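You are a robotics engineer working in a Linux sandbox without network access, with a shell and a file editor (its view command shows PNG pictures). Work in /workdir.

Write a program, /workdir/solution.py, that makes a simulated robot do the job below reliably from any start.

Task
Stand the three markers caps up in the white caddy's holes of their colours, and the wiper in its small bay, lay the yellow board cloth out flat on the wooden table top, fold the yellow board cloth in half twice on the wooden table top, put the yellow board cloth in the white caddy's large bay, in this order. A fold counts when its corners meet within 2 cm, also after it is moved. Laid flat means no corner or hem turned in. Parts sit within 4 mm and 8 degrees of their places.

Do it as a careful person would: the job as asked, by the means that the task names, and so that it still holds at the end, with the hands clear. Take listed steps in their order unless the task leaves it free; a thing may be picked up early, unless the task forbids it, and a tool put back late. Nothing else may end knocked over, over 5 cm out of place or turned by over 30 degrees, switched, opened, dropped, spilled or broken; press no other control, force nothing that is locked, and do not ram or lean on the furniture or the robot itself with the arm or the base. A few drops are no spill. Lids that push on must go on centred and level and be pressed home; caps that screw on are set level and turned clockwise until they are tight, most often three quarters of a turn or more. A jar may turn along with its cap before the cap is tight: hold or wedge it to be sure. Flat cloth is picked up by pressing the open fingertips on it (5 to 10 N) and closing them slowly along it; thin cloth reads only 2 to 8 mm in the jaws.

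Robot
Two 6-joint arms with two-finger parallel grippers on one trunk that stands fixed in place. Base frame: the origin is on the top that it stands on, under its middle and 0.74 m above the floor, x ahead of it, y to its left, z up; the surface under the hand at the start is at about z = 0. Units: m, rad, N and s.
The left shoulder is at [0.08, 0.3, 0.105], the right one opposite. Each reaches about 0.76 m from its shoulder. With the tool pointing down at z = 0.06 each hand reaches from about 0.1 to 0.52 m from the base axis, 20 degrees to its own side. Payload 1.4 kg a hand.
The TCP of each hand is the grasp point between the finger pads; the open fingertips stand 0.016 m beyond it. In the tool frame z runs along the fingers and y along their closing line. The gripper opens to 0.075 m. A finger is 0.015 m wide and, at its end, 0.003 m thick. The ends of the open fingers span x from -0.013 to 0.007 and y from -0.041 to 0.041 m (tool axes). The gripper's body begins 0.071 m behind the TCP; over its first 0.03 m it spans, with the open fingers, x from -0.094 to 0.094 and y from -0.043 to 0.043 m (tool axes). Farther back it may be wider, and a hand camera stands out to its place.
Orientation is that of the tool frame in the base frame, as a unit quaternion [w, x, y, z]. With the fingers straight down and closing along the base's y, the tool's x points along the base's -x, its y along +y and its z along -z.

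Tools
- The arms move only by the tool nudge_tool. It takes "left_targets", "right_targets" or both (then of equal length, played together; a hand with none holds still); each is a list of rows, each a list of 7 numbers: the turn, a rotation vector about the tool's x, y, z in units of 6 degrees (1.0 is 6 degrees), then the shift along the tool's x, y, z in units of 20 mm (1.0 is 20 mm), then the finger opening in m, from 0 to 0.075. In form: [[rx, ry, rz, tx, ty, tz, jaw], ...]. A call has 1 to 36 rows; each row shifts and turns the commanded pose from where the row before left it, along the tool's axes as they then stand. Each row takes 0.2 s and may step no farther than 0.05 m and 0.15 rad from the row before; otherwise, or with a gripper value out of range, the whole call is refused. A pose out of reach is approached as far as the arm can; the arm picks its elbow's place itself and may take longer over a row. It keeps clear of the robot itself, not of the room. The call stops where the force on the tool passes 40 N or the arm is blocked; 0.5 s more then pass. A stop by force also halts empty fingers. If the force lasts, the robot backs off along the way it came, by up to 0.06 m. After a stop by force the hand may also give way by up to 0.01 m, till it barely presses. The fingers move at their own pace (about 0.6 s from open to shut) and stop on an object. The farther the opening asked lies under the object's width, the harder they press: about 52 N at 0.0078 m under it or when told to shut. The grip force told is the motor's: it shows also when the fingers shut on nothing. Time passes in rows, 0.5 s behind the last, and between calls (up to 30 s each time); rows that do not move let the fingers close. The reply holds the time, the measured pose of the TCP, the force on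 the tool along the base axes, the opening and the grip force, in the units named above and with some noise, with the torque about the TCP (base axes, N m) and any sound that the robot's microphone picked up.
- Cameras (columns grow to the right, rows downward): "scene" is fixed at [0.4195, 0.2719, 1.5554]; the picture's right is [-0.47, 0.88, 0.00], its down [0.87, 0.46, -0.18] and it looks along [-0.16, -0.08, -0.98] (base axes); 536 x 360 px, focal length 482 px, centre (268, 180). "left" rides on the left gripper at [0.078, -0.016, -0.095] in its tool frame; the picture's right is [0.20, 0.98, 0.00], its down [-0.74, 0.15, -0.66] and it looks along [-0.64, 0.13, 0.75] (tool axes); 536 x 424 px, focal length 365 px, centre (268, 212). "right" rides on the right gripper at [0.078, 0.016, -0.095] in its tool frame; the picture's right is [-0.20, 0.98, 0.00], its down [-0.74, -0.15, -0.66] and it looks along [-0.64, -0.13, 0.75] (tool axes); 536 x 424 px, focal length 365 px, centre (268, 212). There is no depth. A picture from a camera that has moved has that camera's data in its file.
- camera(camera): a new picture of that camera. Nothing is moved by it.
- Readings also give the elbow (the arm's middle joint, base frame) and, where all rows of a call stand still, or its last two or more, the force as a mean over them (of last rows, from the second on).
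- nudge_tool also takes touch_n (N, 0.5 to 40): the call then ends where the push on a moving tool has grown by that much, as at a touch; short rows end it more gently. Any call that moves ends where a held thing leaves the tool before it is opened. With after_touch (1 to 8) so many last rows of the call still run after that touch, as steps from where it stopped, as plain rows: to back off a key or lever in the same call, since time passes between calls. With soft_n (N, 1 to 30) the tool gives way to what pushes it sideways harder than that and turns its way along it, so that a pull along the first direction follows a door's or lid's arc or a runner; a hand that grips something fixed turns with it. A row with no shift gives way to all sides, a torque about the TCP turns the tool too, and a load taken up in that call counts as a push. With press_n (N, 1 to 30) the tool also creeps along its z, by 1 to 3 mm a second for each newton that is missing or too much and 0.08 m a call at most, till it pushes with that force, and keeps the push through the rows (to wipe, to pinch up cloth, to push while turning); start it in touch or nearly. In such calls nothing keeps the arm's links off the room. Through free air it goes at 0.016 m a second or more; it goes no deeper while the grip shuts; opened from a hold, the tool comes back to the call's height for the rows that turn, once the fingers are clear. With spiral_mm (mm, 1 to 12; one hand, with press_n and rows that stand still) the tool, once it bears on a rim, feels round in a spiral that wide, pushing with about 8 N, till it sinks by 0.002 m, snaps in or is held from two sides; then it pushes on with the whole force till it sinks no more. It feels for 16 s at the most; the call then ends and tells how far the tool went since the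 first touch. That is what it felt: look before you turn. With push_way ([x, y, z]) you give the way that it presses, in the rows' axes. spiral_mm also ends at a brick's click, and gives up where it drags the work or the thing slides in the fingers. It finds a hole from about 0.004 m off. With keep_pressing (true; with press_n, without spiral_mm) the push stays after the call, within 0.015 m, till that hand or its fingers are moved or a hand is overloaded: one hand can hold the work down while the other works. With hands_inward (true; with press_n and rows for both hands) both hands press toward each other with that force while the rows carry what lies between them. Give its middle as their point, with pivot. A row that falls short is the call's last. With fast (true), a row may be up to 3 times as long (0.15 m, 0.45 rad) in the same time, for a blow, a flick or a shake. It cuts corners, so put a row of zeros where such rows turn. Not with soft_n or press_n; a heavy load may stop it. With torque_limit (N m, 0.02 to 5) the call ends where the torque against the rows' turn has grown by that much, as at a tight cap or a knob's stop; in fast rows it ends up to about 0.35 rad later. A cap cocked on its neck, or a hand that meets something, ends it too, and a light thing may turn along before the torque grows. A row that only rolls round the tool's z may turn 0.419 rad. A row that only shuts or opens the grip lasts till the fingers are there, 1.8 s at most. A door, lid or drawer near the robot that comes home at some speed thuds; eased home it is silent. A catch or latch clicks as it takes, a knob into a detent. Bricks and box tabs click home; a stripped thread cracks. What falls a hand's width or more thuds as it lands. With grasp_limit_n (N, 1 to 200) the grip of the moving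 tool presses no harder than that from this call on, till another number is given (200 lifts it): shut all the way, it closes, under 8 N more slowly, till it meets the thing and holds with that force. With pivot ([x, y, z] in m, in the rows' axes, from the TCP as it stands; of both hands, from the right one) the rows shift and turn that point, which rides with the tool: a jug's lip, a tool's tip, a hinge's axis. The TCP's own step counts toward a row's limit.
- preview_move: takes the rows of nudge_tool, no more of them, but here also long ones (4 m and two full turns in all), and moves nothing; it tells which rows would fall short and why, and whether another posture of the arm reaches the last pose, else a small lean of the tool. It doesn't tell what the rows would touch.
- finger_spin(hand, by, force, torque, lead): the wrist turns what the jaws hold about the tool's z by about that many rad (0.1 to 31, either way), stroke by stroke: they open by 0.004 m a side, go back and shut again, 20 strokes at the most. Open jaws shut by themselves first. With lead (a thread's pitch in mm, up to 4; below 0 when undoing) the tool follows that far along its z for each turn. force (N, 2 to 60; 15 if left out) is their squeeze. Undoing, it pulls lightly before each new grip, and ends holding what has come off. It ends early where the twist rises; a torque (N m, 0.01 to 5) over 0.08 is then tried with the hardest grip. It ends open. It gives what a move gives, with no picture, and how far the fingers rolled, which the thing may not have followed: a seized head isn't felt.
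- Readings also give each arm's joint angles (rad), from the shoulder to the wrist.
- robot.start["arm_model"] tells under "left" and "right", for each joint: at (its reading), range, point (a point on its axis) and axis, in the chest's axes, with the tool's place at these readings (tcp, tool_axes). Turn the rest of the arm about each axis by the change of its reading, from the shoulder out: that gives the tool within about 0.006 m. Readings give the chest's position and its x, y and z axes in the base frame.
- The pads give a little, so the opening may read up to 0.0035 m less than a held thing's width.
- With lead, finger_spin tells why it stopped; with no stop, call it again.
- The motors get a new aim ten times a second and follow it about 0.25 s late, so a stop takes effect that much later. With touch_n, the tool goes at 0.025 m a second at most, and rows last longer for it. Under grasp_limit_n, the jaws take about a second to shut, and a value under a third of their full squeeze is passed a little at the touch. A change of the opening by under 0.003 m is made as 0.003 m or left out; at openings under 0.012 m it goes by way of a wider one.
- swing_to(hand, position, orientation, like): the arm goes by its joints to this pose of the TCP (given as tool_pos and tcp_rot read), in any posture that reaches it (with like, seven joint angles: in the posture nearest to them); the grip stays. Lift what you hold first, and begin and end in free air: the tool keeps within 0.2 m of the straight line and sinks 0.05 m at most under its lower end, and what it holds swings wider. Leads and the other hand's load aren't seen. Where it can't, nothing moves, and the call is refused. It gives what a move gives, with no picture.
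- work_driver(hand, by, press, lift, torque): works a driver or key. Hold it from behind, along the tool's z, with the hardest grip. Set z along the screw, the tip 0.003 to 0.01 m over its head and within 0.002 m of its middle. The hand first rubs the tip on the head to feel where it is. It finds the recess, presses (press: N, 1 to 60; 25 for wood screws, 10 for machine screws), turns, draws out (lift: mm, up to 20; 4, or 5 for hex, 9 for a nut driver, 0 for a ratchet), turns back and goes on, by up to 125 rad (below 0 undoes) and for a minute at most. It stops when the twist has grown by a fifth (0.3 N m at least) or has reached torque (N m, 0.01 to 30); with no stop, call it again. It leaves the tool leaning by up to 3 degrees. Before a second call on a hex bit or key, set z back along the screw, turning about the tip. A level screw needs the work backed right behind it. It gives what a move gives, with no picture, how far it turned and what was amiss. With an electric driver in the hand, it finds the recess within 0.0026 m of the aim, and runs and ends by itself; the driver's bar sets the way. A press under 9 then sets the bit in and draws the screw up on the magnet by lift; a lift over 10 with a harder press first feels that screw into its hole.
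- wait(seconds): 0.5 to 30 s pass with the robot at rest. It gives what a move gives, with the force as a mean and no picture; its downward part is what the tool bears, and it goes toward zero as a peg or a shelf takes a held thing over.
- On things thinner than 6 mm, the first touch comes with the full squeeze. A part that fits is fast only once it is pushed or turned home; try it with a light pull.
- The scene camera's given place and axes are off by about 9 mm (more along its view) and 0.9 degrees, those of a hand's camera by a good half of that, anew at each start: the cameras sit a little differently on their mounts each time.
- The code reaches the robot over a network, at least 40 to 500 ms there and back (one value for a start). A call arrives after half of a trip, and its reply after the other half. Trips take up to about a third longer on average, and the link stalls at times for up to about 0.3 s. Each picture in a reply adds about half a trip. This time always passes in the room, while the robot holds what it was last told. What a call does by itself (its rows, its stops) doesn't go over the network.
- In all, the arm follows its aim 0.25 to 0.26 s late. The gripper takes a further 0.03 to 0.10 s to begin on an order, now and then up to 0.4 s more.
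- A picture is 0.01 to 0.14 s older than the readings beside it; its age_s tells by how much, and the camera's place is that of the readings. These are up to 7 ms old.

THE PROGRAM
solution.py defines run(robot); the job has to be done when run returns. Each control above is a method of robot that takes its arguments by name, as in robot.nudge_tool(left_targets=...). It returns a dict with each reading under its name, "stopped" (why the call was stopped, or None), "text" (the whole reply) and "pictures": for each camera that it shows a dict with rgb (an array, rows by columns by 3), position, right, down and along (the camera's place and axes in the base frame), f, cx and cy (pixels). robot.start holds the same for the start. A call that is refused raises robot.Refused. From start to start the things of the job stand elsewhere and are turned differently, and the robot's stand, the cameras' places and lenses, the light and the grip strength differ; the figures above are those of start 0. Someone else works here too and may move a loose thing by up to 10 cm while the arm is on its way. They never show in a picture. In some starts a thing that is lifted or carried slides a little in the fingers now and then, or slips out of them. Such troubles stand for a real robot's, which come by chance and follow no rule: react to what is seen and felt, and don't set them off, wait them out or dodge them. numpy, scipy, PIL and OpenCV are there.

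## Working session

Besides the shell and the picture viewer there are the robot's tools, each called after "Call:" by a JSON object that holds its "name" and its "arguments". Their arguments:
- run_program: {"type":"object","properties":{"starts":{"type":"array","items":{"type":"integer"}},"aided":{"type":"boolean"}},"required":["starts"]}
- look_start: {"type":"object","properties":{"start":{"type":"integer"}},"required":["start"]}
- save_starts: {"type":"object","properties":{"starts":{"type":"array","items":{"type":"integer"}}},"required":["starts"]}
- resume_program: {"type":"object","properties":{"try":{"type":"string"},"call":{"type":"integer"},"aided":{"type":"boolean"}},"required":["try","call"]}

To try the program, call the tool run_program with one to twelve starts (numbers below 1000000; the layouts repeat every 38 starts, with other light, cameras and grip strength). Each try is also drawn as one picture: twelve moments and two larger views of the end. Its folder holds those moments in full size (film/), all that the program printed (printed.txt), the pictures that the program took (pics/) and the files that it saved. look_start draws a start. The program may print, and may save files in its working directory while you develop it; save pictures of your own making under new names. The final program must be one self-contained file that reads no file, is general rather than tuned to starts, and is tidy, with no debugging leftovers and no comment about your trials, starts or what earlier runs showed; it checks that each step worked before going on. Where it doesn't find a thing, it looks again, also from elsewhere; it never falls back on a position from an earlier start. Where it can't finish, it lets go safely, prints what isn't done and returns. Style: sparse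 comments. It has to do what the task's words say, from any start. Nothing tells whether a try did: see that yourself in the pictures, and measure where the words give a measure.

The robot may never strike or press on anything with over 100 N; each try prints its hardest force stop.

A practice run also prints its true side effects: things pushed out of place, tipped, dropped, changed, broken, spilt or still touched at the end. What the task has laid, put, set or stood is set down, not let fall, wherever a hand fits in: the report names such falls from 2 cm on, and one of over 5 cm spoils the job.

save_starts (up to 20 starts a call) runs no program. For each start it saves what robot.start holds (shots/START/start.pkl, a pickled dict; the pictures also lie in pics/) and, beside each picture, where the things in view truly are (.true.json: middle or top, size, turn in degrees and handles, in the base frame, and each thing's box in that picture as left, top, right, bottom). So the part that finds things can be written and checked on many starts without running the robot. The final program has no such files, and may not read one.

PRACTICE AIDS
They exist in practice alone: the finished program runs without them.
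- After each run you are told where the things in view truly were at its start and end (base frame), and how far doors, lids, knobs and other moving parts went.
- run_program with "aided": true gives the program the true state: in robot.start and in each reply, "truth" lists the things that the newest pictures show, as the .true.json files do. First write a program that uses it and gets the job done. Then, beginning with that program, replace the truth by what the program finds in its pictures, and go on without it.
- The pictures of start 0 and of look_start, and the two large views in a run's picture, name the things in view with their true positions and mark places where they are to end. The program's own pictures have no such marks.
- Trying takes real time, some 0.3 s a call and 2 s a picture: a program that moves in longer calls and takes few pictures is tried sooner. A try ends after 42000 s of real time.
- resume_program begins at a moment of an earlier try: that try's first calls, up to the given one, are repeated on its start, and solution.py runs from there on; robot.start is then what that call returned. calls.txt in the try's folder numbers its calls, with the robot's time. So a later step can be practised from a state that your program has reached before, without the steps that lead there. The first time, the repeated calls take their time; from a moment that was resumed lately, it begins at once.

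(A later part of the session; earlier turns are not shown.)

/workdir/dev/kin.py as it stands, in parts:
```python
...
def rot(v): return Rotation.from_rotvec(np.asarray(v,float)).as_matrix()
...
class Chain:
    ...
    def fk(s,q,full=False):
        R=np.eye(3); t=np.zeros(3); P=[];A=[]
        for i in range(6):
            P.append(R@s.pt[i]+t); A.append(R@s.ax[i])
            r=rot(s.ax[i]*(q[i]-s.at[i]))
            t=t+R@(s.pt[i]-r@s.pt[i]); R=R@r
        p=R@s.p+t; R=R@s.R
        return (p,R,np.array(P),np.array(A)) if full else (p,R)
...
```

Call:
{"name": "run_program", "arguments": {"starts": [1,3,4]}}

```text
start 1: the program ran to its end; ended at 47 s after 48 calls; force stops 0; side effects: none; picture: runs/005_start1/film.png
truly, at the start (base frame, m): red board marker middle [0.383, 0.388, 0.01], turned 88.0 degrees; green board marker middle [0.388, 0.323, 0.01], turned 108.0 degrees; blue board marker middle [0.411, 0.447, 0.01], turned 89.0 degrees; orange board wiper middle [0.356, 0.516, 0.015], turned 166.0 degrees; yellow board cloth middle [0.189, 0.436, 0.018], its own corners [[0.189, 0.353, 0.001], [0.083, 0.466, 0.002], [0.147, 0.486, 0.019], [0.291, 0.414, 0.001]], 29% lying open; wooden table top top [0.151, 0.035, 0.0], turned 90.0 degrees; white caddy's large bay top [0.36, 0.665, 0.005], turned 90.0 degrees; white caddy middle [0.303, 0.665, 0.025], turned 90.0 degrees; blue t-shirt middle [0.267, -0.162, 0.025], its own corners (two of the hem, then the upper outer ends) [[0.353, -0.161, 0.002], [0.269, -0.129, 0.014], [0.29, -0.261, 0.001], [0.283, -0.088, 0.001]], the middle of its top edge [0.201, -0.249, 0.003], 19% lying open; folded blue t-shirt middle [0.315, -0.532, 0.031], turned 91.0 degrees; folded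 blue t-shirt middle [0.307, -0.537, 0.01], turned 89.0 degrees
truly, at the end (base frame, m): red board marker middle [0.383, 0.388, 0.01], turned 88.0 degrees; green board marker middle [0.388, 0.323, 0.01], turned 108.0 degrees; blue board marker middle [0.411, 0.447, 0.01], turned 89.0 degrees; orange board wiper middle [0.356, 0.516, 0.015], turned 166.0 degrees; yellow board cloth middle [0.189, 0.436, 0.018], its own corners [[0.189, 0.353, 0.001], [0.083, 0.466, 0.002], [0.147, 0.486, 0.019], [0.291, 0.414, 0.001]], 29% lying open; wooden table top top [0.151, 0.035, 0.0], turned 90.0 degrees; white caddy's large bay top [0.36, 0.665, 0.005], turned 90.0 degrees; white caddy middle [0.303, 0.665, 0.025], turned 90.0 degrees; blue t-shirt middle [0.267, -0.162, 0.025], its own corners (two of the hem, then the upper outer ends) [[0.353, -0.161, 0.002], [0.269, -0.129, 0.014], [0.29, -0.261, 0.001], [0.283, -0.088, 0.001]], the middle of its top edge [0.201, -0.249, 0.003], 19% lying open; folded blue t-shirt middle [0.315, -0.532, 0.031], turned 91.0 degrees; folded blue t-shirt middle [0.307, -0.537, 0.01], turned 89.0 degrees
[0.24 0.62 0.14] [0.2391, 0.6207, 0.1409] None [-0.002 -0.006  0.007 -0.007  0.003 -0.001] [-1.3, -1.5, -1.1] 2.3
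no ik [0.22 0.66 0.14]
[0.22 0.66 0.1 ] [0.2203, 0.6596, 0.1024] None [ 0.004 -0.007  0.001  0.001  0.003  0.007] [0.0, -0.7, 0.0] 5.3
no ik [0.24 0.66 0.12]
no ik [0.24 0.64 0.14]
no ik [0.2  0.66 0.14]
no ik [0.27 0.66 0.1 ]
[0.23 0.64 0.12] [0.2298, 0.6416, 0.1193] None [-0.001  0.006 -0.008  0.     0.002  0.007] [1.4, 1.7, 0.5] 8.2
no ik [0.25 0.66 0.2 ]
no ik [0.26 0.66 0.25]
no ik [0.2  0.62 0.14]
[0.3  0.56 0.14] [0.2999, 0.5619, 0.141] None [-0.002 -0.01   0.009 -0.015  0.    -0.007] [-1.7, -1.1, -1.3] 11.7
[0.3  0.5  0.14] [0.2995, 0.5, 0.139] None [-0.     0.006 -0.003  0.004  0.     0.   ] [1.2, 0.7, 0.3] 14.6
[0.36 0.5  0.14] [0.3588, 0.5007, 0.1407] None [-0.004 -0.008  0.007 -0.005  0.    -0.004] [-2.4, -1.6, -1.3] 17.5
[0.24 0.66 0.09] [0.2386, 0.661, 0.0923] None [-0.005 -0.004 -0.003  0.003 -0.002  0.   ] [-1.2, -1.4, -0.7] 20.5
[0.24 0.62 0.14] [0.2399, 0.6211, 0.1368] None [-0.003  0.006  0.005 -0.007 -0.002  0.005] [0.2, 0.1, -1.0] 23.9
[0.178 0.6   0.19 ] [0.1786, 0.5993, 0.1892] None [ 0.001  0.005 -0.006  0.015  0.008 -0.015] [-1.1, 0.9, 0.2] 27.4
[0.178 0.6   0.13 ] [0.178, 0.5999, 0.1315] None [-0.001 -0.003 -0.008  0.012  0.009 -0.015] [0.9, -0.8, 0.5] 30.2
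[0.178 0.665 0.19 ] [0.1767, 0.664, 0.1894] None [-0.003 -0.     0.003  0.006  0.001 -0.014] [0.5, -2.0, 0.9] 33.5
[0.178 0.665 0.13 ] [0.1769, 0.6656, 0.1318] None [-0.003  0.    -0.01   0.017  0.001 -0.014] [0.1, 1.2, -0.4] 36.3
[0.178 0.73  0.19 ] [0.1772, 0.7299, 0.1919] None [-0.002 -0.002  0.    -0.003 -0.007 -0.003] [-1.8, 0.5, 0.3] 39.6
[0.178 0.73  0.13 ] [0.1775, 0.7293, 0.1338] None [-0.002 -0.008  0.001 -0.002 -0.005 -0.005] [-0.3, 0.1, 1.3] 42.4
[0.24 0.62 0.14] [0.2401, 0.62, 0.1399] None [-0.002 -0.003  0.005 -0.007 -0.002  0.008] [-1.1, -1.9, -1.7] 46.5

start 3: the program ran to its end; ended at 56 s after 48 calls; force stops 0; side effects: none; picture: runs/005_start3/film.png
truly, at the start (base frame, m): red board marker middle [0.311, 0.286, 0.01], turned 88.0 degrees; green board marker middle [0.401, 0.379, 0.01], turned 79.0 degrees; blue board marker middle [0.386, 0.459, 0.01], turned 90.0 degrees; orange board wiper middle [0.406, 0.526, 0.015], turned -180.0 degrees; yellow board cloth middle [0.189, 0.436, 0.018], its own corners [[0.189, 0.353, 0.001], [0.083, 0.466, 0.002], [0.147, 0.486, 0.019], [0.291, 0.414, 0.001]], 29% lying open; wooden table top top [0.151, 0.035, 0.0], turned 90.0 degrees; white caddy's large bay top [0.36, 0.665, 0.005], turned 90.0 degrees; white caddy middle [0.303, 0.665, 0.025], turned 90.0 degrees; blue t-shirt middle [0.267, -0.162, 0.025], its own corners (two of the hem, then the upper outer ends) [[0.353, -0.161, 0.002], [0.269, -0.129, 0.014], [0.29, -0.261, 0.001], [0.283, -0.088, 0.001]], the middle of its top edge [0.201, -0.249, 0.003], 19% lying open; folded blue t-shirt middle [0.315, -0.532, 0.031], turned 91.0 degrees; folded blue t-shirt middle [0.307, -0.537, 0.01], turned 89.0 degrees
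truly, at the end (base frame, m): red board marker middle [0.311, 0.286, 0.01], turned 88.0 degrees; green board marker middle [0.401, 0.379, 0.01], turned 79.0 degrees; blue board marker middle [0.386, 0.459, 0.01], turned 90.0 degrees; orange board wiper middle [0.406, 0.526, 0.015], turned -180.0 degrees; yellow board cloth middle [0.189, 0.436, 0.018], its own corners [[0.189, 0.353, 0.001], [0.083, 0.466, 0.002], [0.147, 0.486, 0.019], [0.291, 0.414, 0.001]], 29% lying open; wooden table top top [0.151, 0.035, 0.0], turned 90.0 degrees; white caddy's large bay top [0.36, 0.665, 0.005], turned 90.0 degrees; white caddy middle [0.303, 0.665, 0.025], turned 90.0 degrees; blue t-shirt middle [0.267, -0.162, 0.025], its own corners (two of the hem, then the upper outer ends) [[0.353, -0.161, 0.002], [0.269, -0.129, 0.014], [0.29, -0.261, 0.001], [0.283, -0.088, 0.001]], the middle of its top edge [0.201, -0.249, 0.003], 19% lying open; folded blue t-shirt middle [0.315, -0.532, 0.031], turned 91.0 degrees; folded blue t-shirt middle [0.307, -0.537, 0.01], turned 89.0 degrees
[0.24 0.62 0.14] [0.2388, 0.6205, 0.1408] None [-0.002 -0.006  0.007 -0.003  0.005 -0.003] [-0.9, -2.1, -1.7] 2.6
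no ik [0.22 0.66 0.14]
[0.22 0.66 0.1 ] [0.2199, 0.6596, 0.1028] None [ 0.003 -0.007 -0.001  0.001  0.005  0.006] [-0.1, -0.5, 0.6] 6.0
no ik [0.24 0.66 0.12]
no ik [0.24 0.64 0.14]
no ik [0.2  0.66 0.14]
no ik [0.27 0.66 0.1 ]
[0.23 0.64 0.12] [0.2295, 0.6424, 0.1195] None [-0.004  0.007 -0.008 -0.002  0.002  0.007] [1.4, 2.4, 0.7] 9.5
no ik [0.25 0.66 0.2 ]
no ik [0.26 0.66 0.25]
no ik [0.2  0.62 0.14]
[0.3  0.56 0.14] [0.2993, 0.5605, 0.1404] None [-0.002 -0.005  0.004 -0.005  0.    -0.002] [-1.4, -0.5, -1.1] 13.5
[0.3  0.5  0.14] [0.2997, 0.5014, 0.1391] None [-0.004  0.007 -0.005  0.002 -0.002 -0.006] [1.5, 0.9, 0.8] 16.9
[0.36 0.5  0.14] [0.3592, 0.5008, 0.1404] None [-0.004 -0.001  0.001 -0.    -0.002 -0.007] [-1.3, -0.1, -1.7] 20.2
[0.24 0.66 0.09] [0.2385, 0.6607, 0.091] None [-0.003 -0.011  0.012 -0.009  0.003  0.002] [0.0, -1.6, -0.3] 23.7
[0.24 0.62 0.14] [0.2398, 0.6211, 0.137] None [-0.002  0.006  0.003 -0.007  0.002  0.005] [0.7, 1.2, 0.9] 27.7
[0.178 0.6   0.19 ] [0.1778, 0.6014, 0.1889] None [-0.     0.006 -0.007 -0.     0.006 -0.008] [-1.2, 1.6, 1.0] 31.7
[0.178 0.6   0.13 ] [0.1775, 0.6004, 0.1317] None [-0.    -0.003 -0.01   0.013  0.008 -0.011] [-0.4, 0.4, 1.1] 35.0
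[0.178 0.665 0.19 ] [0.177, 0.6645, 0.1878] None [-0.003 -0.003  0.006 -0.004  0.008 -0.003] [0.2, -0.8, -0.7] 39.1
[0.178 0.665 0.13 ] [0.1766, 0.6662, 0.1315] None [-0.003 -0.005 -0.006  0.002  0.008 -0.003] [-1.2, 0.6, -0.1] 42.5
[0.178 0.73  0.19 ] [0.1771, 0.7277, 0.1894] None [-0.003 -0.004  0.012  0.    -0.008 -0.009] [0.4, -1.9, -0.9] 46.5
[0.178 0.73  0.13 ] [0.1771, 0.7302, 0.1331] None [-0.003 -0.001 -0.004  0.002 -0.008 -0.005] [-0.3, -0.1, 0.3] 49.8
[0.24 0.62 0.14] [0.2396, 0.6193, 0.1354] None [-0.003  0.006  0.01  -0.005 -0.007 -0.002] [0.0, 0.1, -1.4] 54.7

start 4: the program ran to its end; ended at 48 s after 48 calls; force stops 0; side effects: none; picture: runs/005_start4/film.png
truly, at the start (base frame, m): red board marker middle [0.392, 0.389, 0.01], turned 90.0 degrees; green board marker middle [0.328, 0.244, 0.01], turned 131.0 degrees; blue board marker middle [0.364, 0.343, 0.01], turned 95.0 degrees; orange board wiper middle [0.385, 0.527, 0.015], turned 177.0 degrees; yellow board cloth middle [0.189, 0.436, 0.018], its own corners [[0.189, 0.353, 0.001], [0.083, 0.466, 0.002], [0.147, 0.486, 0.019], [0.291, 0.414, 0.001]], 29% lying open; wooden table top top [0.151, 0.035, 0.0], turned 90.0 degrees; white caddy's large bay top [0.36, 0.665, 0.005], turned 90.0 degrees; blue t-shirt middle [0.267, -0.162, 0.025], its own corners (two of the hem, then the upper outer ends) [[0.353, -0.161, 0.002], [0.269, -0.129, 0.014], [0.29, -0.261, 0.001], [0.283, -0.088, 0.001]], the middle of its top edge [0.201, -0.249, 0.003], 19% lying open; folded blue t-shirt middle [0.315, -0.532, 0.031], turned 91.0 degrees; folded blue t-shirt middle [0.307, -0.537, 0.01], turned 89.0 degrees; white caddy middle [0.303, 0.665, 0.025], turned 90.0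 degrees
truly, at the end (base frame, m): red board marker middle [0.392, 0.389, 0.01], turned 90.0 degrees; green board marker middle [0.328, 0.244, 0.01], turned 131.0 degrees; blue board marker middle [0.364, 0.343, 0.01], turned 95.0 degrees; orange board wiper middle [0.385, 0.527, 0.015], turned 177.0 degrees; yellow board cloth middle [0.189, 0.436, 0.018], its own corners [[0.189, 0.353, 0.001], [0.083, 0.466, 0.002], [0.147, 0.486, 0.019], [0.291, 0.414, 0.001]], 29% lying open; wooden table top top [0.151, 0.035, 0.0], turned 90.0 degrees; white caddy's large bay top [0.36, 0.665, 0.005], turned 90.0 degrees; white caddy middle [0.303, 0.665, 0.025], turned 90.0 degrees; blue t-shirt middle [0.267, -0.162, 0.025], its own corners (two of the hem, then the upper outer ends) [[0.353, -0.161, 0.002], [0.269, -0.129, 0.014], [0.29, -0.261, 0.001], [0.283, -0.088, 0.001]], the middle of its top edge [0.201, -0.249, 0.003], 19% lying open; folded blue t-shirt middle [0.315, -0.532, 0.031], turned 91.0 degrees; folded blue t-shirt middle [0.307, -0.537, 0.01], turned 89.0 degrees
[0.24 0.62 0.14] [0.2391, 0.6208, 0.1414] None [ 0.    -0.004  0.002 -0.003  0.009  0.   ] [-0.8, -2.0, -0.9] 2.8
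no ik [0.22 0.66 0.14]
[0.22 0.66 0.1 ] [0.2195, 0.6607, 0.1037] None [ 0.004 -0.004 -0.007  0.006  0.01   0.004] [-0.7, 0.7, 0.8] 5.7
no ik [0.24 0.66 0.12]
no ik [0.24 0.64 0.14]
no ik [0.2  0.66 0.14]
no ik [0.27 0.66 0.1 ]
[0.23 0.64 0.12] [0.2285, 0.6416, 0.1196] None [ 0.001  0.005 -0.004  0.     0.01   0.007] [0.3, 1.7, 0.7] 8.7
no ik [0.25 0.66 0.2 ]
no ik [0.26 0.66 0.25]
no ik [0.2  0.62 0.14]
[0.3  0.56 0.14] [0.2992, 0.5603, 0.1407] None [-0.002 -0.006  0.004 -0.006  0.    -0.003] [-1.5, -0.6, -0.6] 12.2
[0.3  0.5  0.14] [0.2996, 0.5011, 0.1388] None [-0.004  0.009 -0.006  0.004 -0.002 -0.003] [0.5, 1.5, 1.8] 15.2
[0.36 0.5  0.14] [0.3587, 0.5001, 0.1401] None [-0.002 -0.006  0.008 -0.006 -0.002 -0.007] [-2.2, -1.6, -1.1] 18.1
[0.24 0.66 0.09] [0.2389, 0.6609, 0.0916] None [-0.001 -0.007  0.003 -0.005  0.003  0.   ] [-3.1, -6.7, -2.7] 21.2
[0.24 0.62 0.14] [0.2397, 0.6201, 0.1361] None [-0.002  0.009  0.006 -0.003  0.     0.009] [0.2, 0.1, -0.7] 24.6
[0.178 0.6   0.19 ] [0.1785, 0.6006, 0.189] None [ 0.002  0.005 -0.003 -0.004  0.004 -0.005] [-2.1, 1.1, 0.6] 28.2
[0.178 0.6   0.13 ] [0.1778, 0.6, 0.1303] None [-0.    -0.006  0.002 -0.007  0.006 -0.002] [0.1, 0.8, 0.3] 31.0
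[0.178 0.665 0.19 ] [0.1774, 0.6644, 0.1903] None [-0.002 -0.008  0.006 -0.01   0.004 -0.   ] [0.4, -1.9, -0.3] 34.5
[0.178 0.665 0.13 ] [0.1767, 0.6659, 0.1318] None [-0.003 -0.005 -0.003  0.     0.004 -0.007] [-0.5, -0.5, 0.4] 37.3
[0.178 0.73  0.19 ] [0.1771, 0.7283, 0.1905] None [-0.003 -0.005  0.008  0.001 -0.005 -0.004] [0.8, -1.1, 0.3] 40.7
[0.178 0.73  0.13 ] [0.1774, 0.73, 0.134] None [-0.001 -0.005 -0.005  0.008 -0.005 -0.006] [-0.8, 0.4, 0.5] 43.5
[0.24 0.62 0.14] [0.2398, 0.6189, 0.1373] None [-0.002  0.     0.011 -0.006 -0.004  0.014] [0.4, -1.8, -0.6] 47.7
```

```bash
cd /workdir; ls runs
```

```text
003_start3
004_start0
005_start1
005_start3
005_start4
```

```bash
cd /workdir; cat > dev/sheet.py <<'E'
import sys,glob,os
from PIL import Image, ImageDraw
def sheet(files,out='view/a.png',cols=3,scale=1.0):
    ims=[Image.open(f).convert('RGB') for f in files]
    w=int(536*scale); h=int(max(i.height*536/i.width for i in ims)*scale)
    W=Image.new('RGB',(w*cols,h*((len(ims)+cols-1)//cols)))
    for k,(f,im) in enumerate(zip(files,ims)):
        im=im.resize((w,int(im.height*w/im.width)),Image.LANCZOS); ImageDraw.Draw(im).text((3,3),os.path.basename(f),fill=(255,0,255))
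        W.paste(im,((k%cols)*w,(k//cols)*h))
    W.save(out)
if __name__=='__main__':
    sheet(sys.argv[3:],cols=int(sys.argv[1]),scale=float(sys.argv[2]))
E
ls runs/005_start1/pics/*.png | xargs -n1 basename | tr '\n' ' '; P=runs/005_start1/pics; python3 dev/sheet.py 3 0.9 $(ls $P/*_left.png | sed -n '2,7p;10,13p;15p') $(ls $P/*_scene.png | sed -n 3p)
```

```text
000_left.png 000_right.png 000_scene.png 003_left.png 007_left.png 010_left.png 014_left.png 017_left.png 021_left.png 024_left.png 028_left.png 031_left.png 035_left.png 036_scene.png 039_left.png 043_left.png 044_scene.png 047_left.png 051_left.png 052_scene.png 055_left.png 
```

View /workdir/view/a.png

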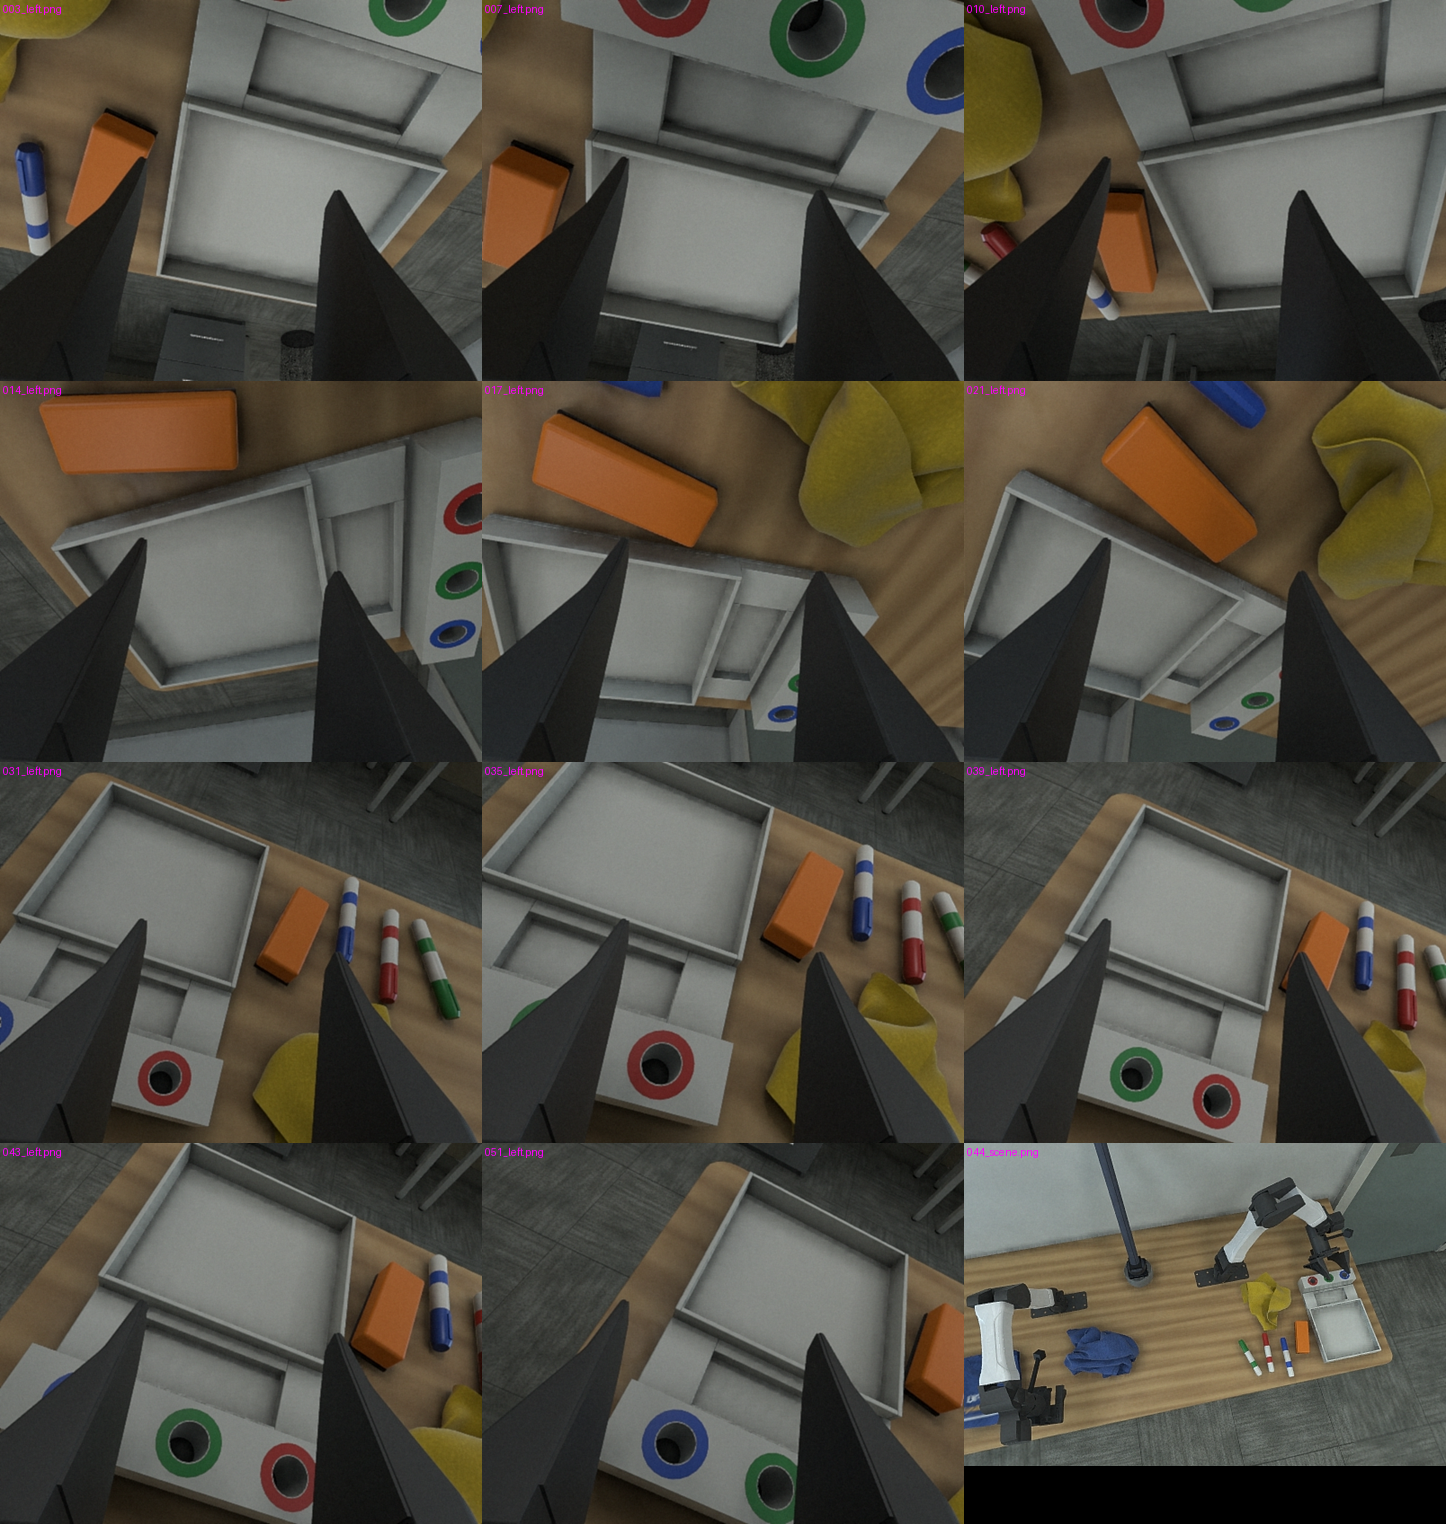

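```bash
cd /workdir; python3 - <<'E'
from PIL import Image
import numpy as np
P='runs/005_start1/pics/'
def f(n):
    a=np.array(Image.open(P+n).convert('RGB')).astype(float); a=np.clip(a*1.6,0,255).astype(np.uint8)
    return Image.fromarray(a).resize((1072,848),Image.BICUBIC)
W=Image.new('RGB',(1072,848*2)); W.paste(f('039_left.png'),(0,0)); W.paste(f('014_left.png'),(0,848)); W.save('view/a.png')
E
```

```text
(no output)
```

View /workdir/view/a.png

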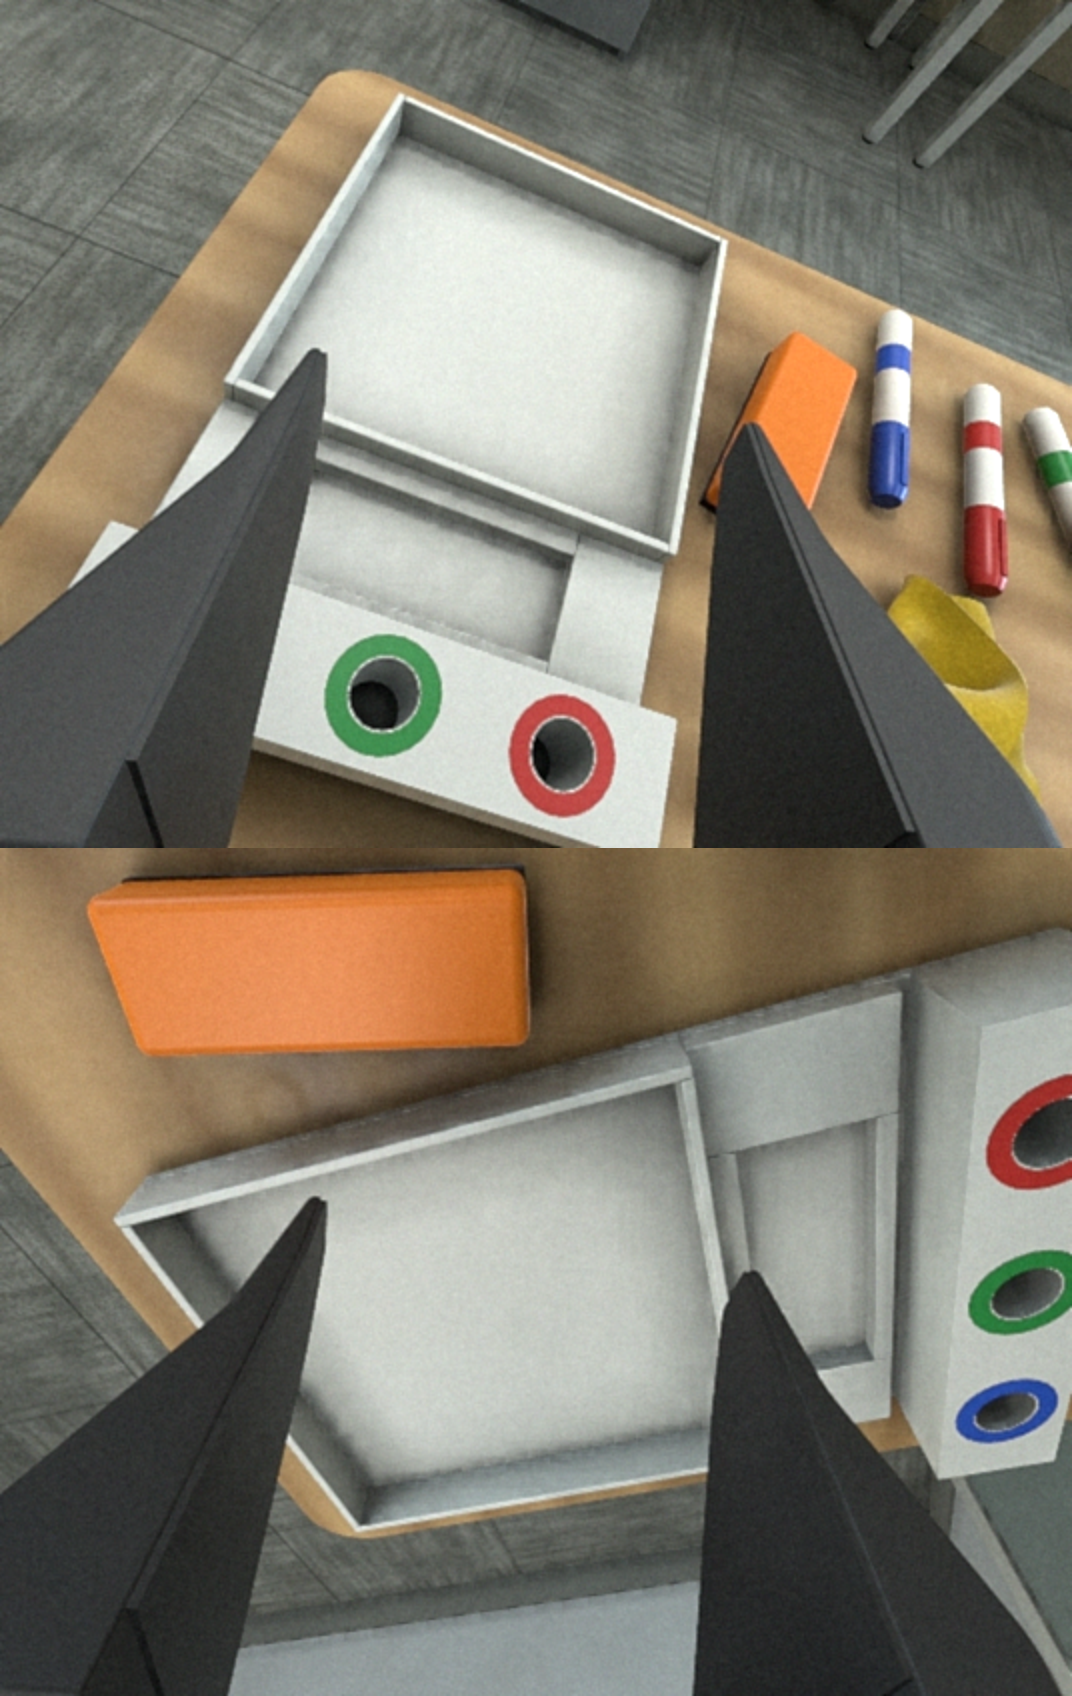

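```bash
cd /workdir; cat > dev/geo1.py <<'E'
import pickle,sys,json; sys.path.insert(0,'dev')
from kin import *
from scipy.optimize import least_squares
np.set_printoptions(precision=4,suppress=True,linewidth=160)
names=dict(h1=0.03,h2=0.015,xm0=-0.1,sx0=-0.095,sx1=-0.045,sy=0.06,bx1=-0.105,hx=-0.13,hy=0.06,by=0.097)
def pts(g):
    X1=0.154;X0=-0.04;Y=0.097
    A=[((X1,Y,g['h1']),(402,95)),((X1,-Y,g['h1']),(727,240)),((X0,-Y,g['h1']),(677,555)),((X0,Y,g['h1']),(225,384)),
       ((g['sx1'],-g['sy'],g['h2']),(574,557)),((X0,-Y,g['h2']),(662,560)),((g['bx1'],-g['by'],.05),(676,719)),((g['bx1'],g['by'],.05),(110,522)),
       ((g['hx'],0,.05),(383,695)),((g['hx'],-g['hy'],.05),(562,755))]
    B=[((X1,-Y,g['h1']),(115,372)),((X0,-Y,g['h1']),(692,220)),((X1,Y,g['h1']),(358,684)),((g['xm0'],-Y,g['h2']),(901,144)),((g['xm0'],Y,g['h2']),(890,570)),
       ((g['sx0'],-g['sy'],g['h2']),(877,269)),((g['sx1'],-g['sy'],g['h2']),(735,305)),((g['sx0'],g['sy'],g['h2']),(873,510)),
       ((g['bx1'],-g['by'],.05),(982,177)),((g['bx1'],g['by'],.05),(940,630)),((-0.1535,g['by'],.05),(1057,614)),((g['hx'],g['hy'],.05),(1006,563)),((g['hx'],0,.05),(1027,444)),((X1,-Y,0),(148,328))]
    return A,B
cams=[json.load(open(f'runs/005_start1/pics/{n}_left.json')) for n in ('039','014')]
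def res(x):
    g=dict(zip(names,x[12:])); out=[]
    for k,(c,S) in enumerate(zip(cams,pts(g))):
        R=rot(x[6*k:6*k+3])@np.array([c['right'],c['down'],c['along']]).T; t=np.array(c['position'])+x[6*k+3:6*k+6]
        P=np.array([s[0] for s in S])+[0.303,0.665,0]; q=(P-t)@R
        out.append((q[:,:2]/q[:,2:]*c['f']+[c['cx'],c['cy']]-np.array([s[1] for s in S])/2).ravel())
    return np.concatenate(out)
r=least_squares(res,np.r_[np.zeros(12),list(names.values())]); print(r.fun.round(1)); print(dict(zip(names,r.x[12:].round(4))))
for k in range(2): print(np.degrees(r.x[6*k:6*k+3]),r.x[6*k+3:6*k+6], cams[k]['f'])
E
python3 dev/geo1.py
```

```text
[-1.1 -0.   0.6 -0.  -0.5 -0.2 -0.2 -0.3 -0.2 -0.7  0.6  1.7  0.1  0.4  0.5  0.1 -0.  -0.4 -0.  -0.3 -0.3  0.1 -0.4 -0.6  0.   0.  -0.2 -0.   0.2 -0.7 -0.5
  0.4  0.4 -0.5  1.   0.7  0.2 -0.2 -0.4  0.6 -1.2 -0.7  0.5  0.3  0.4  0.4  0.6  0.2]
{'h1': np.float64(0.0283), 'h2': np.float64(0.0159), 'xm0': np.float64(-0.1029), 'sx0': np.float64(-0.0962), 'sx1': np.float64(-0.0511), 'sy': np.float64(0.0574), 'bx1': np.float64(-0.1096), 'hx': np.float64(-0.1319), 'hy': np.float64(0.0607), 'by': np.float64(0.0979)}
[-5.8204 -1.3387  1.0565] [ 0.0198  0.0095 -0.0008] 365.1
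[-3.1043  1.6279  2.4987] [ 0.0105 -0.0128 -0.003 ] 365.1
```

```bash
cd /workdir; cat > dev/edge.py <<'E'
import pickle,sys,json; sys.path.insert(0,'dev')
from kin import *
import cv2
from scipy.optimize import least_squares
from scipy.ndimage import map_coordinates, gaussian_filter
np.set_printoptions(precision=4,suppress=True,linewidth=180)
G0=dict(h1=0.028,h2=0.016,xm0=-0.1029,sx0=-0.0962,sx1=-0.0511,sy=0.0574,bx1=-0.1096,hx=-0.1319,hy=0.0607,by=0.097,ro=0.02,ri=0.012,wall=0.004,bx0=-0.1535,X0=-0.04,X1=0.1535,sz=0.005)
def boxes(g):
    Y=0.097;w=g['wall'];X0=g['X0'];X1=g['X1']
    return [((X0,-Y,0),(X1,-Y+w,g['h1'])),((X0,Y-w,0),(X1,Y,g['h1'])),((X0,-Y,0),(X0+w,Y,g['h1'])),((X1-w,-Y,0),(X1,Y,g['h1'])),
      ((g['bx0'],-g['by'],0),(g['bx1'],g['by'],.05)),((g['xm0'],-Y,0),(X0,-g['sy'],g['h2'])),((g['xm0'],g['sy'],0),(X0,Y,g['h2'])),((g['xm0'],-Y,0),(g['sx0'],Y,g['h2'])),((g['sx1'],-Y,0),(X0,Y,g['h2']))]
def model(g):
    P=[];T=[];K=[]
    def seg(a,b,n,k):
        a=np.array(a,float);b=np.array(b,float)
        for t in (np.arange(n)+1)/(n+1): P.append(a+(b-a)*t);T.append((b-a)/np.linalg.norm(b-a));K.append(k)
    def rect(x0,x1,y,z,nx,ny,k):
        seg((x0,-y,z),(x1,-y,z),nx,k);seg((x0,y,z),(x1,y,z),nx,k);seg((x0,-y,z),(x0,y,z),ny,k);seg((x1,-y,z),(x1,y,z),ny,k)
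    Y=0.097;w=g['wall']
    rect(g['X0'],g['X1'],Y,g['h1'],20,20,0);rect(g['X0']+w,g['X1']-w,Y-w,g['h1'],20,20,0)
    rect(g['bx0'],g['bx1'],g['by'],.05,6,20,0); rect(g['sx0'],g['sx1'],g['sy'],g['h2'],6,14,0)
    for s in(-1,1): seg((g['xm0'],s*Y,g['h2']),(g['X0'],s*Y,g['h2']),7,0)
    seg((g['xm0'],-Y,g['h2']),(g['xm0'],Y,g['h2']),14,0)
    for j in(-1,0,1):
        for r,k in((g['ro'],1),(g['ri'],2)):
            for a in np.arange(20)*np.pi/10:
                P.append((g['hx']+r*np.cos(a),j*g['hy']+r*np.sin(a),.05));T.append((-np.sin(a),np.cos(a),0));K.append(k)
    return np.array(P),np.array(T),np.array(K)
def visible(P,c,g):
    d=c-P; ok=np.ones(len(P),bool)
    for lo,hi in boxes(g):
        t1=(np.array(lo)+3e-4-P)/d;t2=(np.array(hi)-3e-4-P)/d
        a=np.minimum(t1,t2).max(1);b=np.maximum(t1,t2).min(1)
        ok&=~((a<b)&(b>0)&(a<1))
    return ok
C0=np.array([0.303,0.665,0])
def proj(P,R,t,f,k1=0):
    q=(P-t)@R; u=q[:,:2]/q[:,2:]; u=u*(1+k1*(u**2).sum(1,keepdims=True)); return u*f+[267.5,211.5]
def match(img,R,t,f,g,rng):
    P,T,K=model(g); ok=visible(P,t-C0,g); P=P+C0
    u=proj(P,R,t,f); d=proj(P+T*1e-3,R,t,f)-u; d/=np.linalg.norm(d,axis=1)[:,None]; n=np.c_[-d[:,1],d[:,0]]
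    ok&=(u>4).all(1)&(u<[531,419]).all(1)&(((P-t)@R)[:,2]>0)
    s=np.arange(-rng-1,rng+1.01,0.5)
    pts=u[:,None,None]+n[:,None,None]*s[None,:,None,None]+d[:,None,None]*np.array([-2,0,2.])[None,None,:,None]
    v=np.stack([map_coordinates(img[...,c],[pts[...,1],pts[...,0]],order=1,mode='nearest').mean(2) for c in range(3)],-1)
    gr=np.linalg.norm(v[:,2:]-v[:,:-2],axis=2); s=s[1:-1]
    ok&=v.max(2).min(1)>np.log(28+8)
    sc=gr*np.exp(-0.5*(s/rng)**2); pk=np.zeros_like(sc,bool); pk[:,1:-1]=(gr[:,1:-1]>=gr[:,2:])&(gr[:,1:-1]>gr[:,:-2]); sc=sc*pk
    i=sc.argmax(1).clip(1,len(s)-2); r=np.arange(len(P)); a,b,c=gr[r,i-1],gr[r,i],gr[r,i+1]
    off=s[i]+0.25*(a-c)/np.minimum(a-2*b+c,-1e-6)
    ok&=sc[r,i]>0.04
    return np.nonzero(ok)[0],(u+n*off[:,None])[ok],n[ok]
def prep(rgb): return gaussian_filter(np.log(rgb.astype(float)+8),(0.7,0.7,0))
def cam(p): 
    u,_,v=np.linalg.svd(np.array([p['right'],p['down'],p['along']]).T); return u@v,np.array(p['position'])
def refine(img,R,t,f,g,rngs=(6,4,3,2,2)):
    P=model(g)[0]+C0
    for rng in rngs:
        i,u,n=match(img,R,t,f,g,rng)
        r=least_squares(lambda x:((proj(P[i],rot(x[:3])@R,t+x[3:],f)-u)*n).sum(1),np.zeros(6),loss='cauchy',f_scale=rng/4,x_scale=0.01)
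        R=rot(r.x[:3])@R;t=t+r.x[3:]
    return R,t,(np.abs(r.fun)<0.7).sum(),len(i)
def search(img,R,t,f,g,N=6000):
    gx=np.linalg.norm(np.stack(np.gradient(img,axis=(0,1))),axis=(0,3)); e=np.minimum(gx,0.12)
    P,T,K=model(g); P=P[visible(P,t-C0,g)][::2]+C0
    rs=np.random.RandomState(0); mu=np.zeros(6); cov=np.diag(np.r_[[0.05]*3,[0.012]*3]**2)
    for sg in (6,5,4,3,2,2,1.5,1):
        E=gaussian_filter(e,sg)-gaussian_filter(e,3*sg)
        X=rs.multivariate_normal(mu,cov,N); RR=Rotation.from_rotvec(X[:,:3]).as_matrix()@R
        q=np.einsum('npi,nij->npj',P[None]-(t+X[:,3:])[:,None],RR); u=(q[...,:2]/q[...,2:]*f+[268,212]).astype(int)
        ok=(u>=0).all(2)&(u<[536,424]).all(2); sc=(E[u[...,1].clip(0,423),u[...,0].clip(0,535)]*ok).sum(1)
        b=X[np.argsort(-sc)[:40]]; mu=b[:10].mean(0); cov=np.cov(b.T)*1.3
    return rot(mu[:3])@R,t+mu[3:]
if __name__=='__main__':
    out={}
    for s in (1,3,4):
        L=pickle.load(open(f'runs/005_start{s}/log.pkl','rb'))['log']; out[s]=[]
        for k,e in enumerate(L):
            img=prep(e['pic']['rgb']); R0,t0=cam(e['pic']); f=e['pic']['f']
            R,t,a,b=refine(img,*search(img,R0,t0,f,G0),f,G0)
            print(s,k,a,b,np.degrees(Rotation.from_matrix(R@R0.T).as_rotvec()).round(1),((t-t0)*1e3).round(1))
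            out[s].append((R,t,a,b))
    pickle.dump(out,open('dev/poses.pkl','wb'))
E
time python3 dev/edge.py
```

```text
1 0 115 185 [-1.9 -0.1  2.7] [ -5.4 -16.9  11.2]
1 1 91 168 [-6.1 -2.7  0.6] [-7.4 -8.9 -2. ]
1 2 122 178 [-1.2 -2.1  4.3] [ -7.  -19.1  -9.7]
1 3 224 267 [-3.1  1.7  2.7] [ 10.7 -11.8  -4. ]
1 4 228 263 [-2.9  2.1  2.7] [13.8 -8.7 -5.7]
1 5 181 287 [-4.3  2.3  2.4] [19.7 -6.4  5.7]
1 6 159 204 [-3.9  0.7  2.7] [18.3 -5.1 -8.1]
1 7 111 177 [-2.  -0.3  2.8] [ -5.7 -16.2  10.9]
1 8 102 213 [-2.6 -5.6  1. ] [ 7.  -5.4 -4.3]
1 9 129 219 [-4.5 -5.6  1.5] [8.8 4.9 0.2]
1 10 124 251 [-4.  -4.9  2. ] [5.2 1.2 0.7]
1 11 133 228 [-6.8 -2.3  0.5] [11.4 16.6 23.2]
1 12 133 226 [-6.6 -5.7  0.6] [ 1.7 13.6 -6.7]
1 13 86 202 [-8.  -5.  -0.3] [ 8.  21.8 -3. ]
1 14 109 182 [-3.1  0.2  2.8] [ -4.2 -12.3  15.6]
3 0 106 181 [ 4.3 -4.3  1.7] [-13.4 -15.4  -4.8]
3 1 87 179 [ 2.4 -4.   2.7] [-13.1  -8.9  -0.5]
3 2 112 190 [ 4.6 -4.3  3.2] [-18.9 -15.7   2.3]
3 3 241 289 [1.1 0.1 1. ] [ 0.6 -0.  -1. ]
3 4 221 251 [0.9 0.1 1. ] [ 1.3  2.8 -0.4]
3 5 166 273 [-1.  -0.5  0.6] [ 5.   4.1 16.7]
3 6 132 179 [0.4 0.2 1. ] [-0.5  5.8 -1.5]
3 7 107 178 [ 0.9 -5.3  0.7] [-16.4  -0.9  -7.7]
3 8 225 284 [-1.1  0.7 -0.6] [-4.2  6.5 -4.3]
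3 9 105 194 [ 2.6 -2.8  0.3] [-16.5  -8.4  -1.8]
3 10 125 251 [ 2.5 -3.4  1.5] [-23.  -13.2  -6.9]
3 11 112 222 [ 1.8 -3.3  1.9] [-18.7  -7.   -4.2]
3 12 201 256 [-0.8  0.6  0.7] [-6.2  4.2 -3. ]
3 13 138 213 [-1.8 -0.3  0.1] [-18.   11.2  18.6]
3 14 92 181 [-0.7 -4.6  1.8] [-14.    3.8  -2. ]
4 0 118 166 [-0.9 -4.7  3.9] [-13.2  -7.    2.9]
4 1 85 176 [-3.4 -2.3  1.1] [-11.7 -11.2  18.3]
4 2 117 173 [ 0.7 -5.   5.4] [-14.2 -13.8  -4. ]
4 3 218 269 [-2.  -0.9  3.5] [3.5 0.9 2.1]
4 4 214 251 [-1.9 -0.4  3.5] [5.3 3.1 3.5]
4 5 170 280 [-3.7 -0.5  3.2] [ 9.2  5.5 19.9]
4 6 157 200 [-2.  -1.3  3.5] [4.5 4.7 1.2]
4 7 121 169 [-0.7 -4.7  4.1] [-13.7  -7.3   3.2]
4 8 211 262 [-4.8 -2.1  1.4] [-2.5 10.1 -2.4]
4 9 121 202 [-3.2 -5.5  2.3] [-14.8   2.1   3. ]
4 10 214 293 [-4.3 -2.   1.9] [-3.7  4.6 -1.8]
4 11 114 216 [-2.4 -5.9  2.7] [-16.7  -0.1  -1.6]
4 12 197 260 [-4.7 -2.1  1.6] [-4.1  6.6 -3.4]
4 13 186 229 [-4.7 -2.4  1.4] [-4.1  6.3 -5. ]
4 14 121 168 [-0.9 -5.   4.1] [-14.2  -7.6   2.4]
real	1m39.468s
user	1m36.433s
sys	0m2.788s
```

```bash
cd /workdir; cat > dev/geo2.py <<'E'
import sys; sys.path.insert(0,'dev')
from edge import *
poses=pickle.load(open('dev/poses.pkl','rb'))
D={s:pickle.load(open(f'runs/005_start{s}/log.pkl','rb')) for s in poses}
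g=dict(G0); views={}
for s in poses:
    d=D[s]['start']; L=Chain(d['arm_model']['left'],np.array(d['chest position']))
    log=D[s]['log']
    def pred(x,e):
        q=np.delete(e['r']['left_joint angles'],2); p0,R0=L.fk(q); p,R=L.fk(q+x[:6]); Rc,tc=cam(e['pic'])
        return R@rot(x[6:9])@R0.T@Rc, p+R@(R0.T@(tc-p0)+x[9:12])
    good={k:poses[s][k][:2] for k in range(15) if poses[s][k][2]/poses[s][k][3]>0.74}
    for it in range(3):
        def res(x):
            o=[x/np.r_[[.03]*6,[.007]*3,[.004]*3]]
            for k,(R,t) in good.items():
                Rp,tp=pred(x,log[k]); o+=[Rotation.from_matrix(R@Rp.T).as_rotvec()/0.005,(t-tp)/0.002]
            return np.concatenate(o)
        x=least_squares(res,np.zeros(12),loss='soft_l1').x
        for k,e in enumerate(log):
            img=prep(e['pic']['rgb']); R,t,a,b=refine(img,*pred(x,e),e['pic']['f'],g,(12,8,6,4,3,2,2))
            if a/b>0.7: good[k]=(R,t); views[s,k]=[img,R,t,e['pic']['f']]
    print(s,sorted(good),np.degrees(x[:9]).round(1),(x[9:]*1e3).round(1))
keys=[k for k in g if k not in('X1','bx0','sz')]; vk=list(views)
from scipy.sparse import lil_matrix
for it in range(3):
    M=[match(*views[k],g,2) for k in vk]
    def res(x):
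        gg=dict(g); gg.update({k:g[k]+v for k,v in zip(keys,x)}); P=model(gg)[0]+C0; o=[]; n0=len(keys)+2
        for j,k in enumerate(vk):
            _,R,t,f=views[k]; y=x[n0+6*j:n0+6*j+6]; i,u,n=M[j]
            o.append(((proj(P[i],rot(y[:3])@R,t+y[3:],f*(1+x[n0-2]),x[n0-1])-u)*n).sum(1))
        return np.concatenate(o)
    n0=len(keys)+2; S=lil_matrix((sum(len(m[0]) for m in M),n0+6*len(vk))); S[:,:n0]=1; a=0
    for j,m in enumerate(M): S[a:a+len(m[0]),n0+6*j:n0+6*j+6]=1; a+=len(m[0])
    r=least_squares(res,np.zeros(n0+6*len(vk)),jac_sparsity=S,loss='cauchy',f_scale=0.5,x_scale='jac',max_nfev=30); x=r.x
    g.update({k:round(float(g[k]+v),5) for k,v in zip(keys,x)})
    for j,k in enumerate(vk):
        y=x[n0+6*j:n0+6*j+6]; views[k][1]=rot(y[:3])@views[k][1]; views[k][2]=views[k][2]+y[3:]
    print(g,x[n0-2:n0],np.median(np.abs(r.fun)))
pickle.dump((g,{k:v[1:3] for k,v in views.items()}),open('dev/poses2.pkl','wb'))
E
time python3 dev/geo2.py
```

```text
1 [0, 1, 2, 3, 4, 5, 6, 7, 8, 9, 10, 11, 12, 14] [ 1.   1.4  0.5  1.4 -0.8  3.6  0.4  0.2 -0.1] [ 3.  -1.2  0.7]
3 [0, 1, 2, 3, 4, 5, 6, 7, 8, 9, 10, 11, 12, 13, 14] [-0.3 -0.   0.6 -0.9  0.7  0.8 -0.4 -0.1  0. ] [-0.3 -3.  -2.8]
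4 [0, 1, 2, 3, 4, 5, 6, 7, 8, 9, 10, 11, 12, 13, 14] [-0.2  1.2 -1.2  1.5 -1.7  3.2  0.2 -0.4 -0.2] [-0.3  4.1  0.8]
{'h1': 0.02776, 'h2': 0.01567, 'xm0': -0.10327, 'sx0': -0.09628, 'sx1': -0.05107, 'sy': 0.05761, 'bx1': -0.10924, 'hx': -0.13151, 'hy': 0.06034, 'by': 0.09707, 'ro': 0.01849, 'ri': 0.01153, 'wall': 0.00382, 'bx0': -0.1535, 'X0': -0.04011, 'X1': 0.1535, 'sz': 0.005} [ 0.0003 -0.0007] 0.1785009899211465
{'h1': 0.02757, 'h2': 0.01548, 'xm0': -0.10338, 'sx0': -0.09632, 'sx1': -0.05111, 'sy': 0.05764, 'bx1': -0.1093, 'hx': -0.13139, 'hy': 0.06012, 'by': 0.09708, 'ro': 0.01783, 'ri': 0.01143, 'wall': 0.00382, 'bx0': -0.1535, 'X0': -0.04015, 'X1': 0.1535, 'sz': 0.005} [ 0.0004 -0.0003] 0.17682252254237446
{'h1': 0.02747, 'h2': 0.01541, 'xm0': -0.10342, 'sx0': -0.09635, 'sx1': -0.05114, 'sy': 0.05765, 'bx1': -0.10933, 'hx': -0.13138, 'hy': 0.06008, 'by': 0.09705, 'ro': 0.0178, 'ri': 0.0114, 'wall': 0.00382, 'bx0': -0.1535, 'X0': -0.04018, 'X1': 0.1535, 'sz': 0.005} [ 0.0003 -0.0002] 0.1727529557209087
real	0m44.204s
user	0m52.027s
sys	0m0.589s
```

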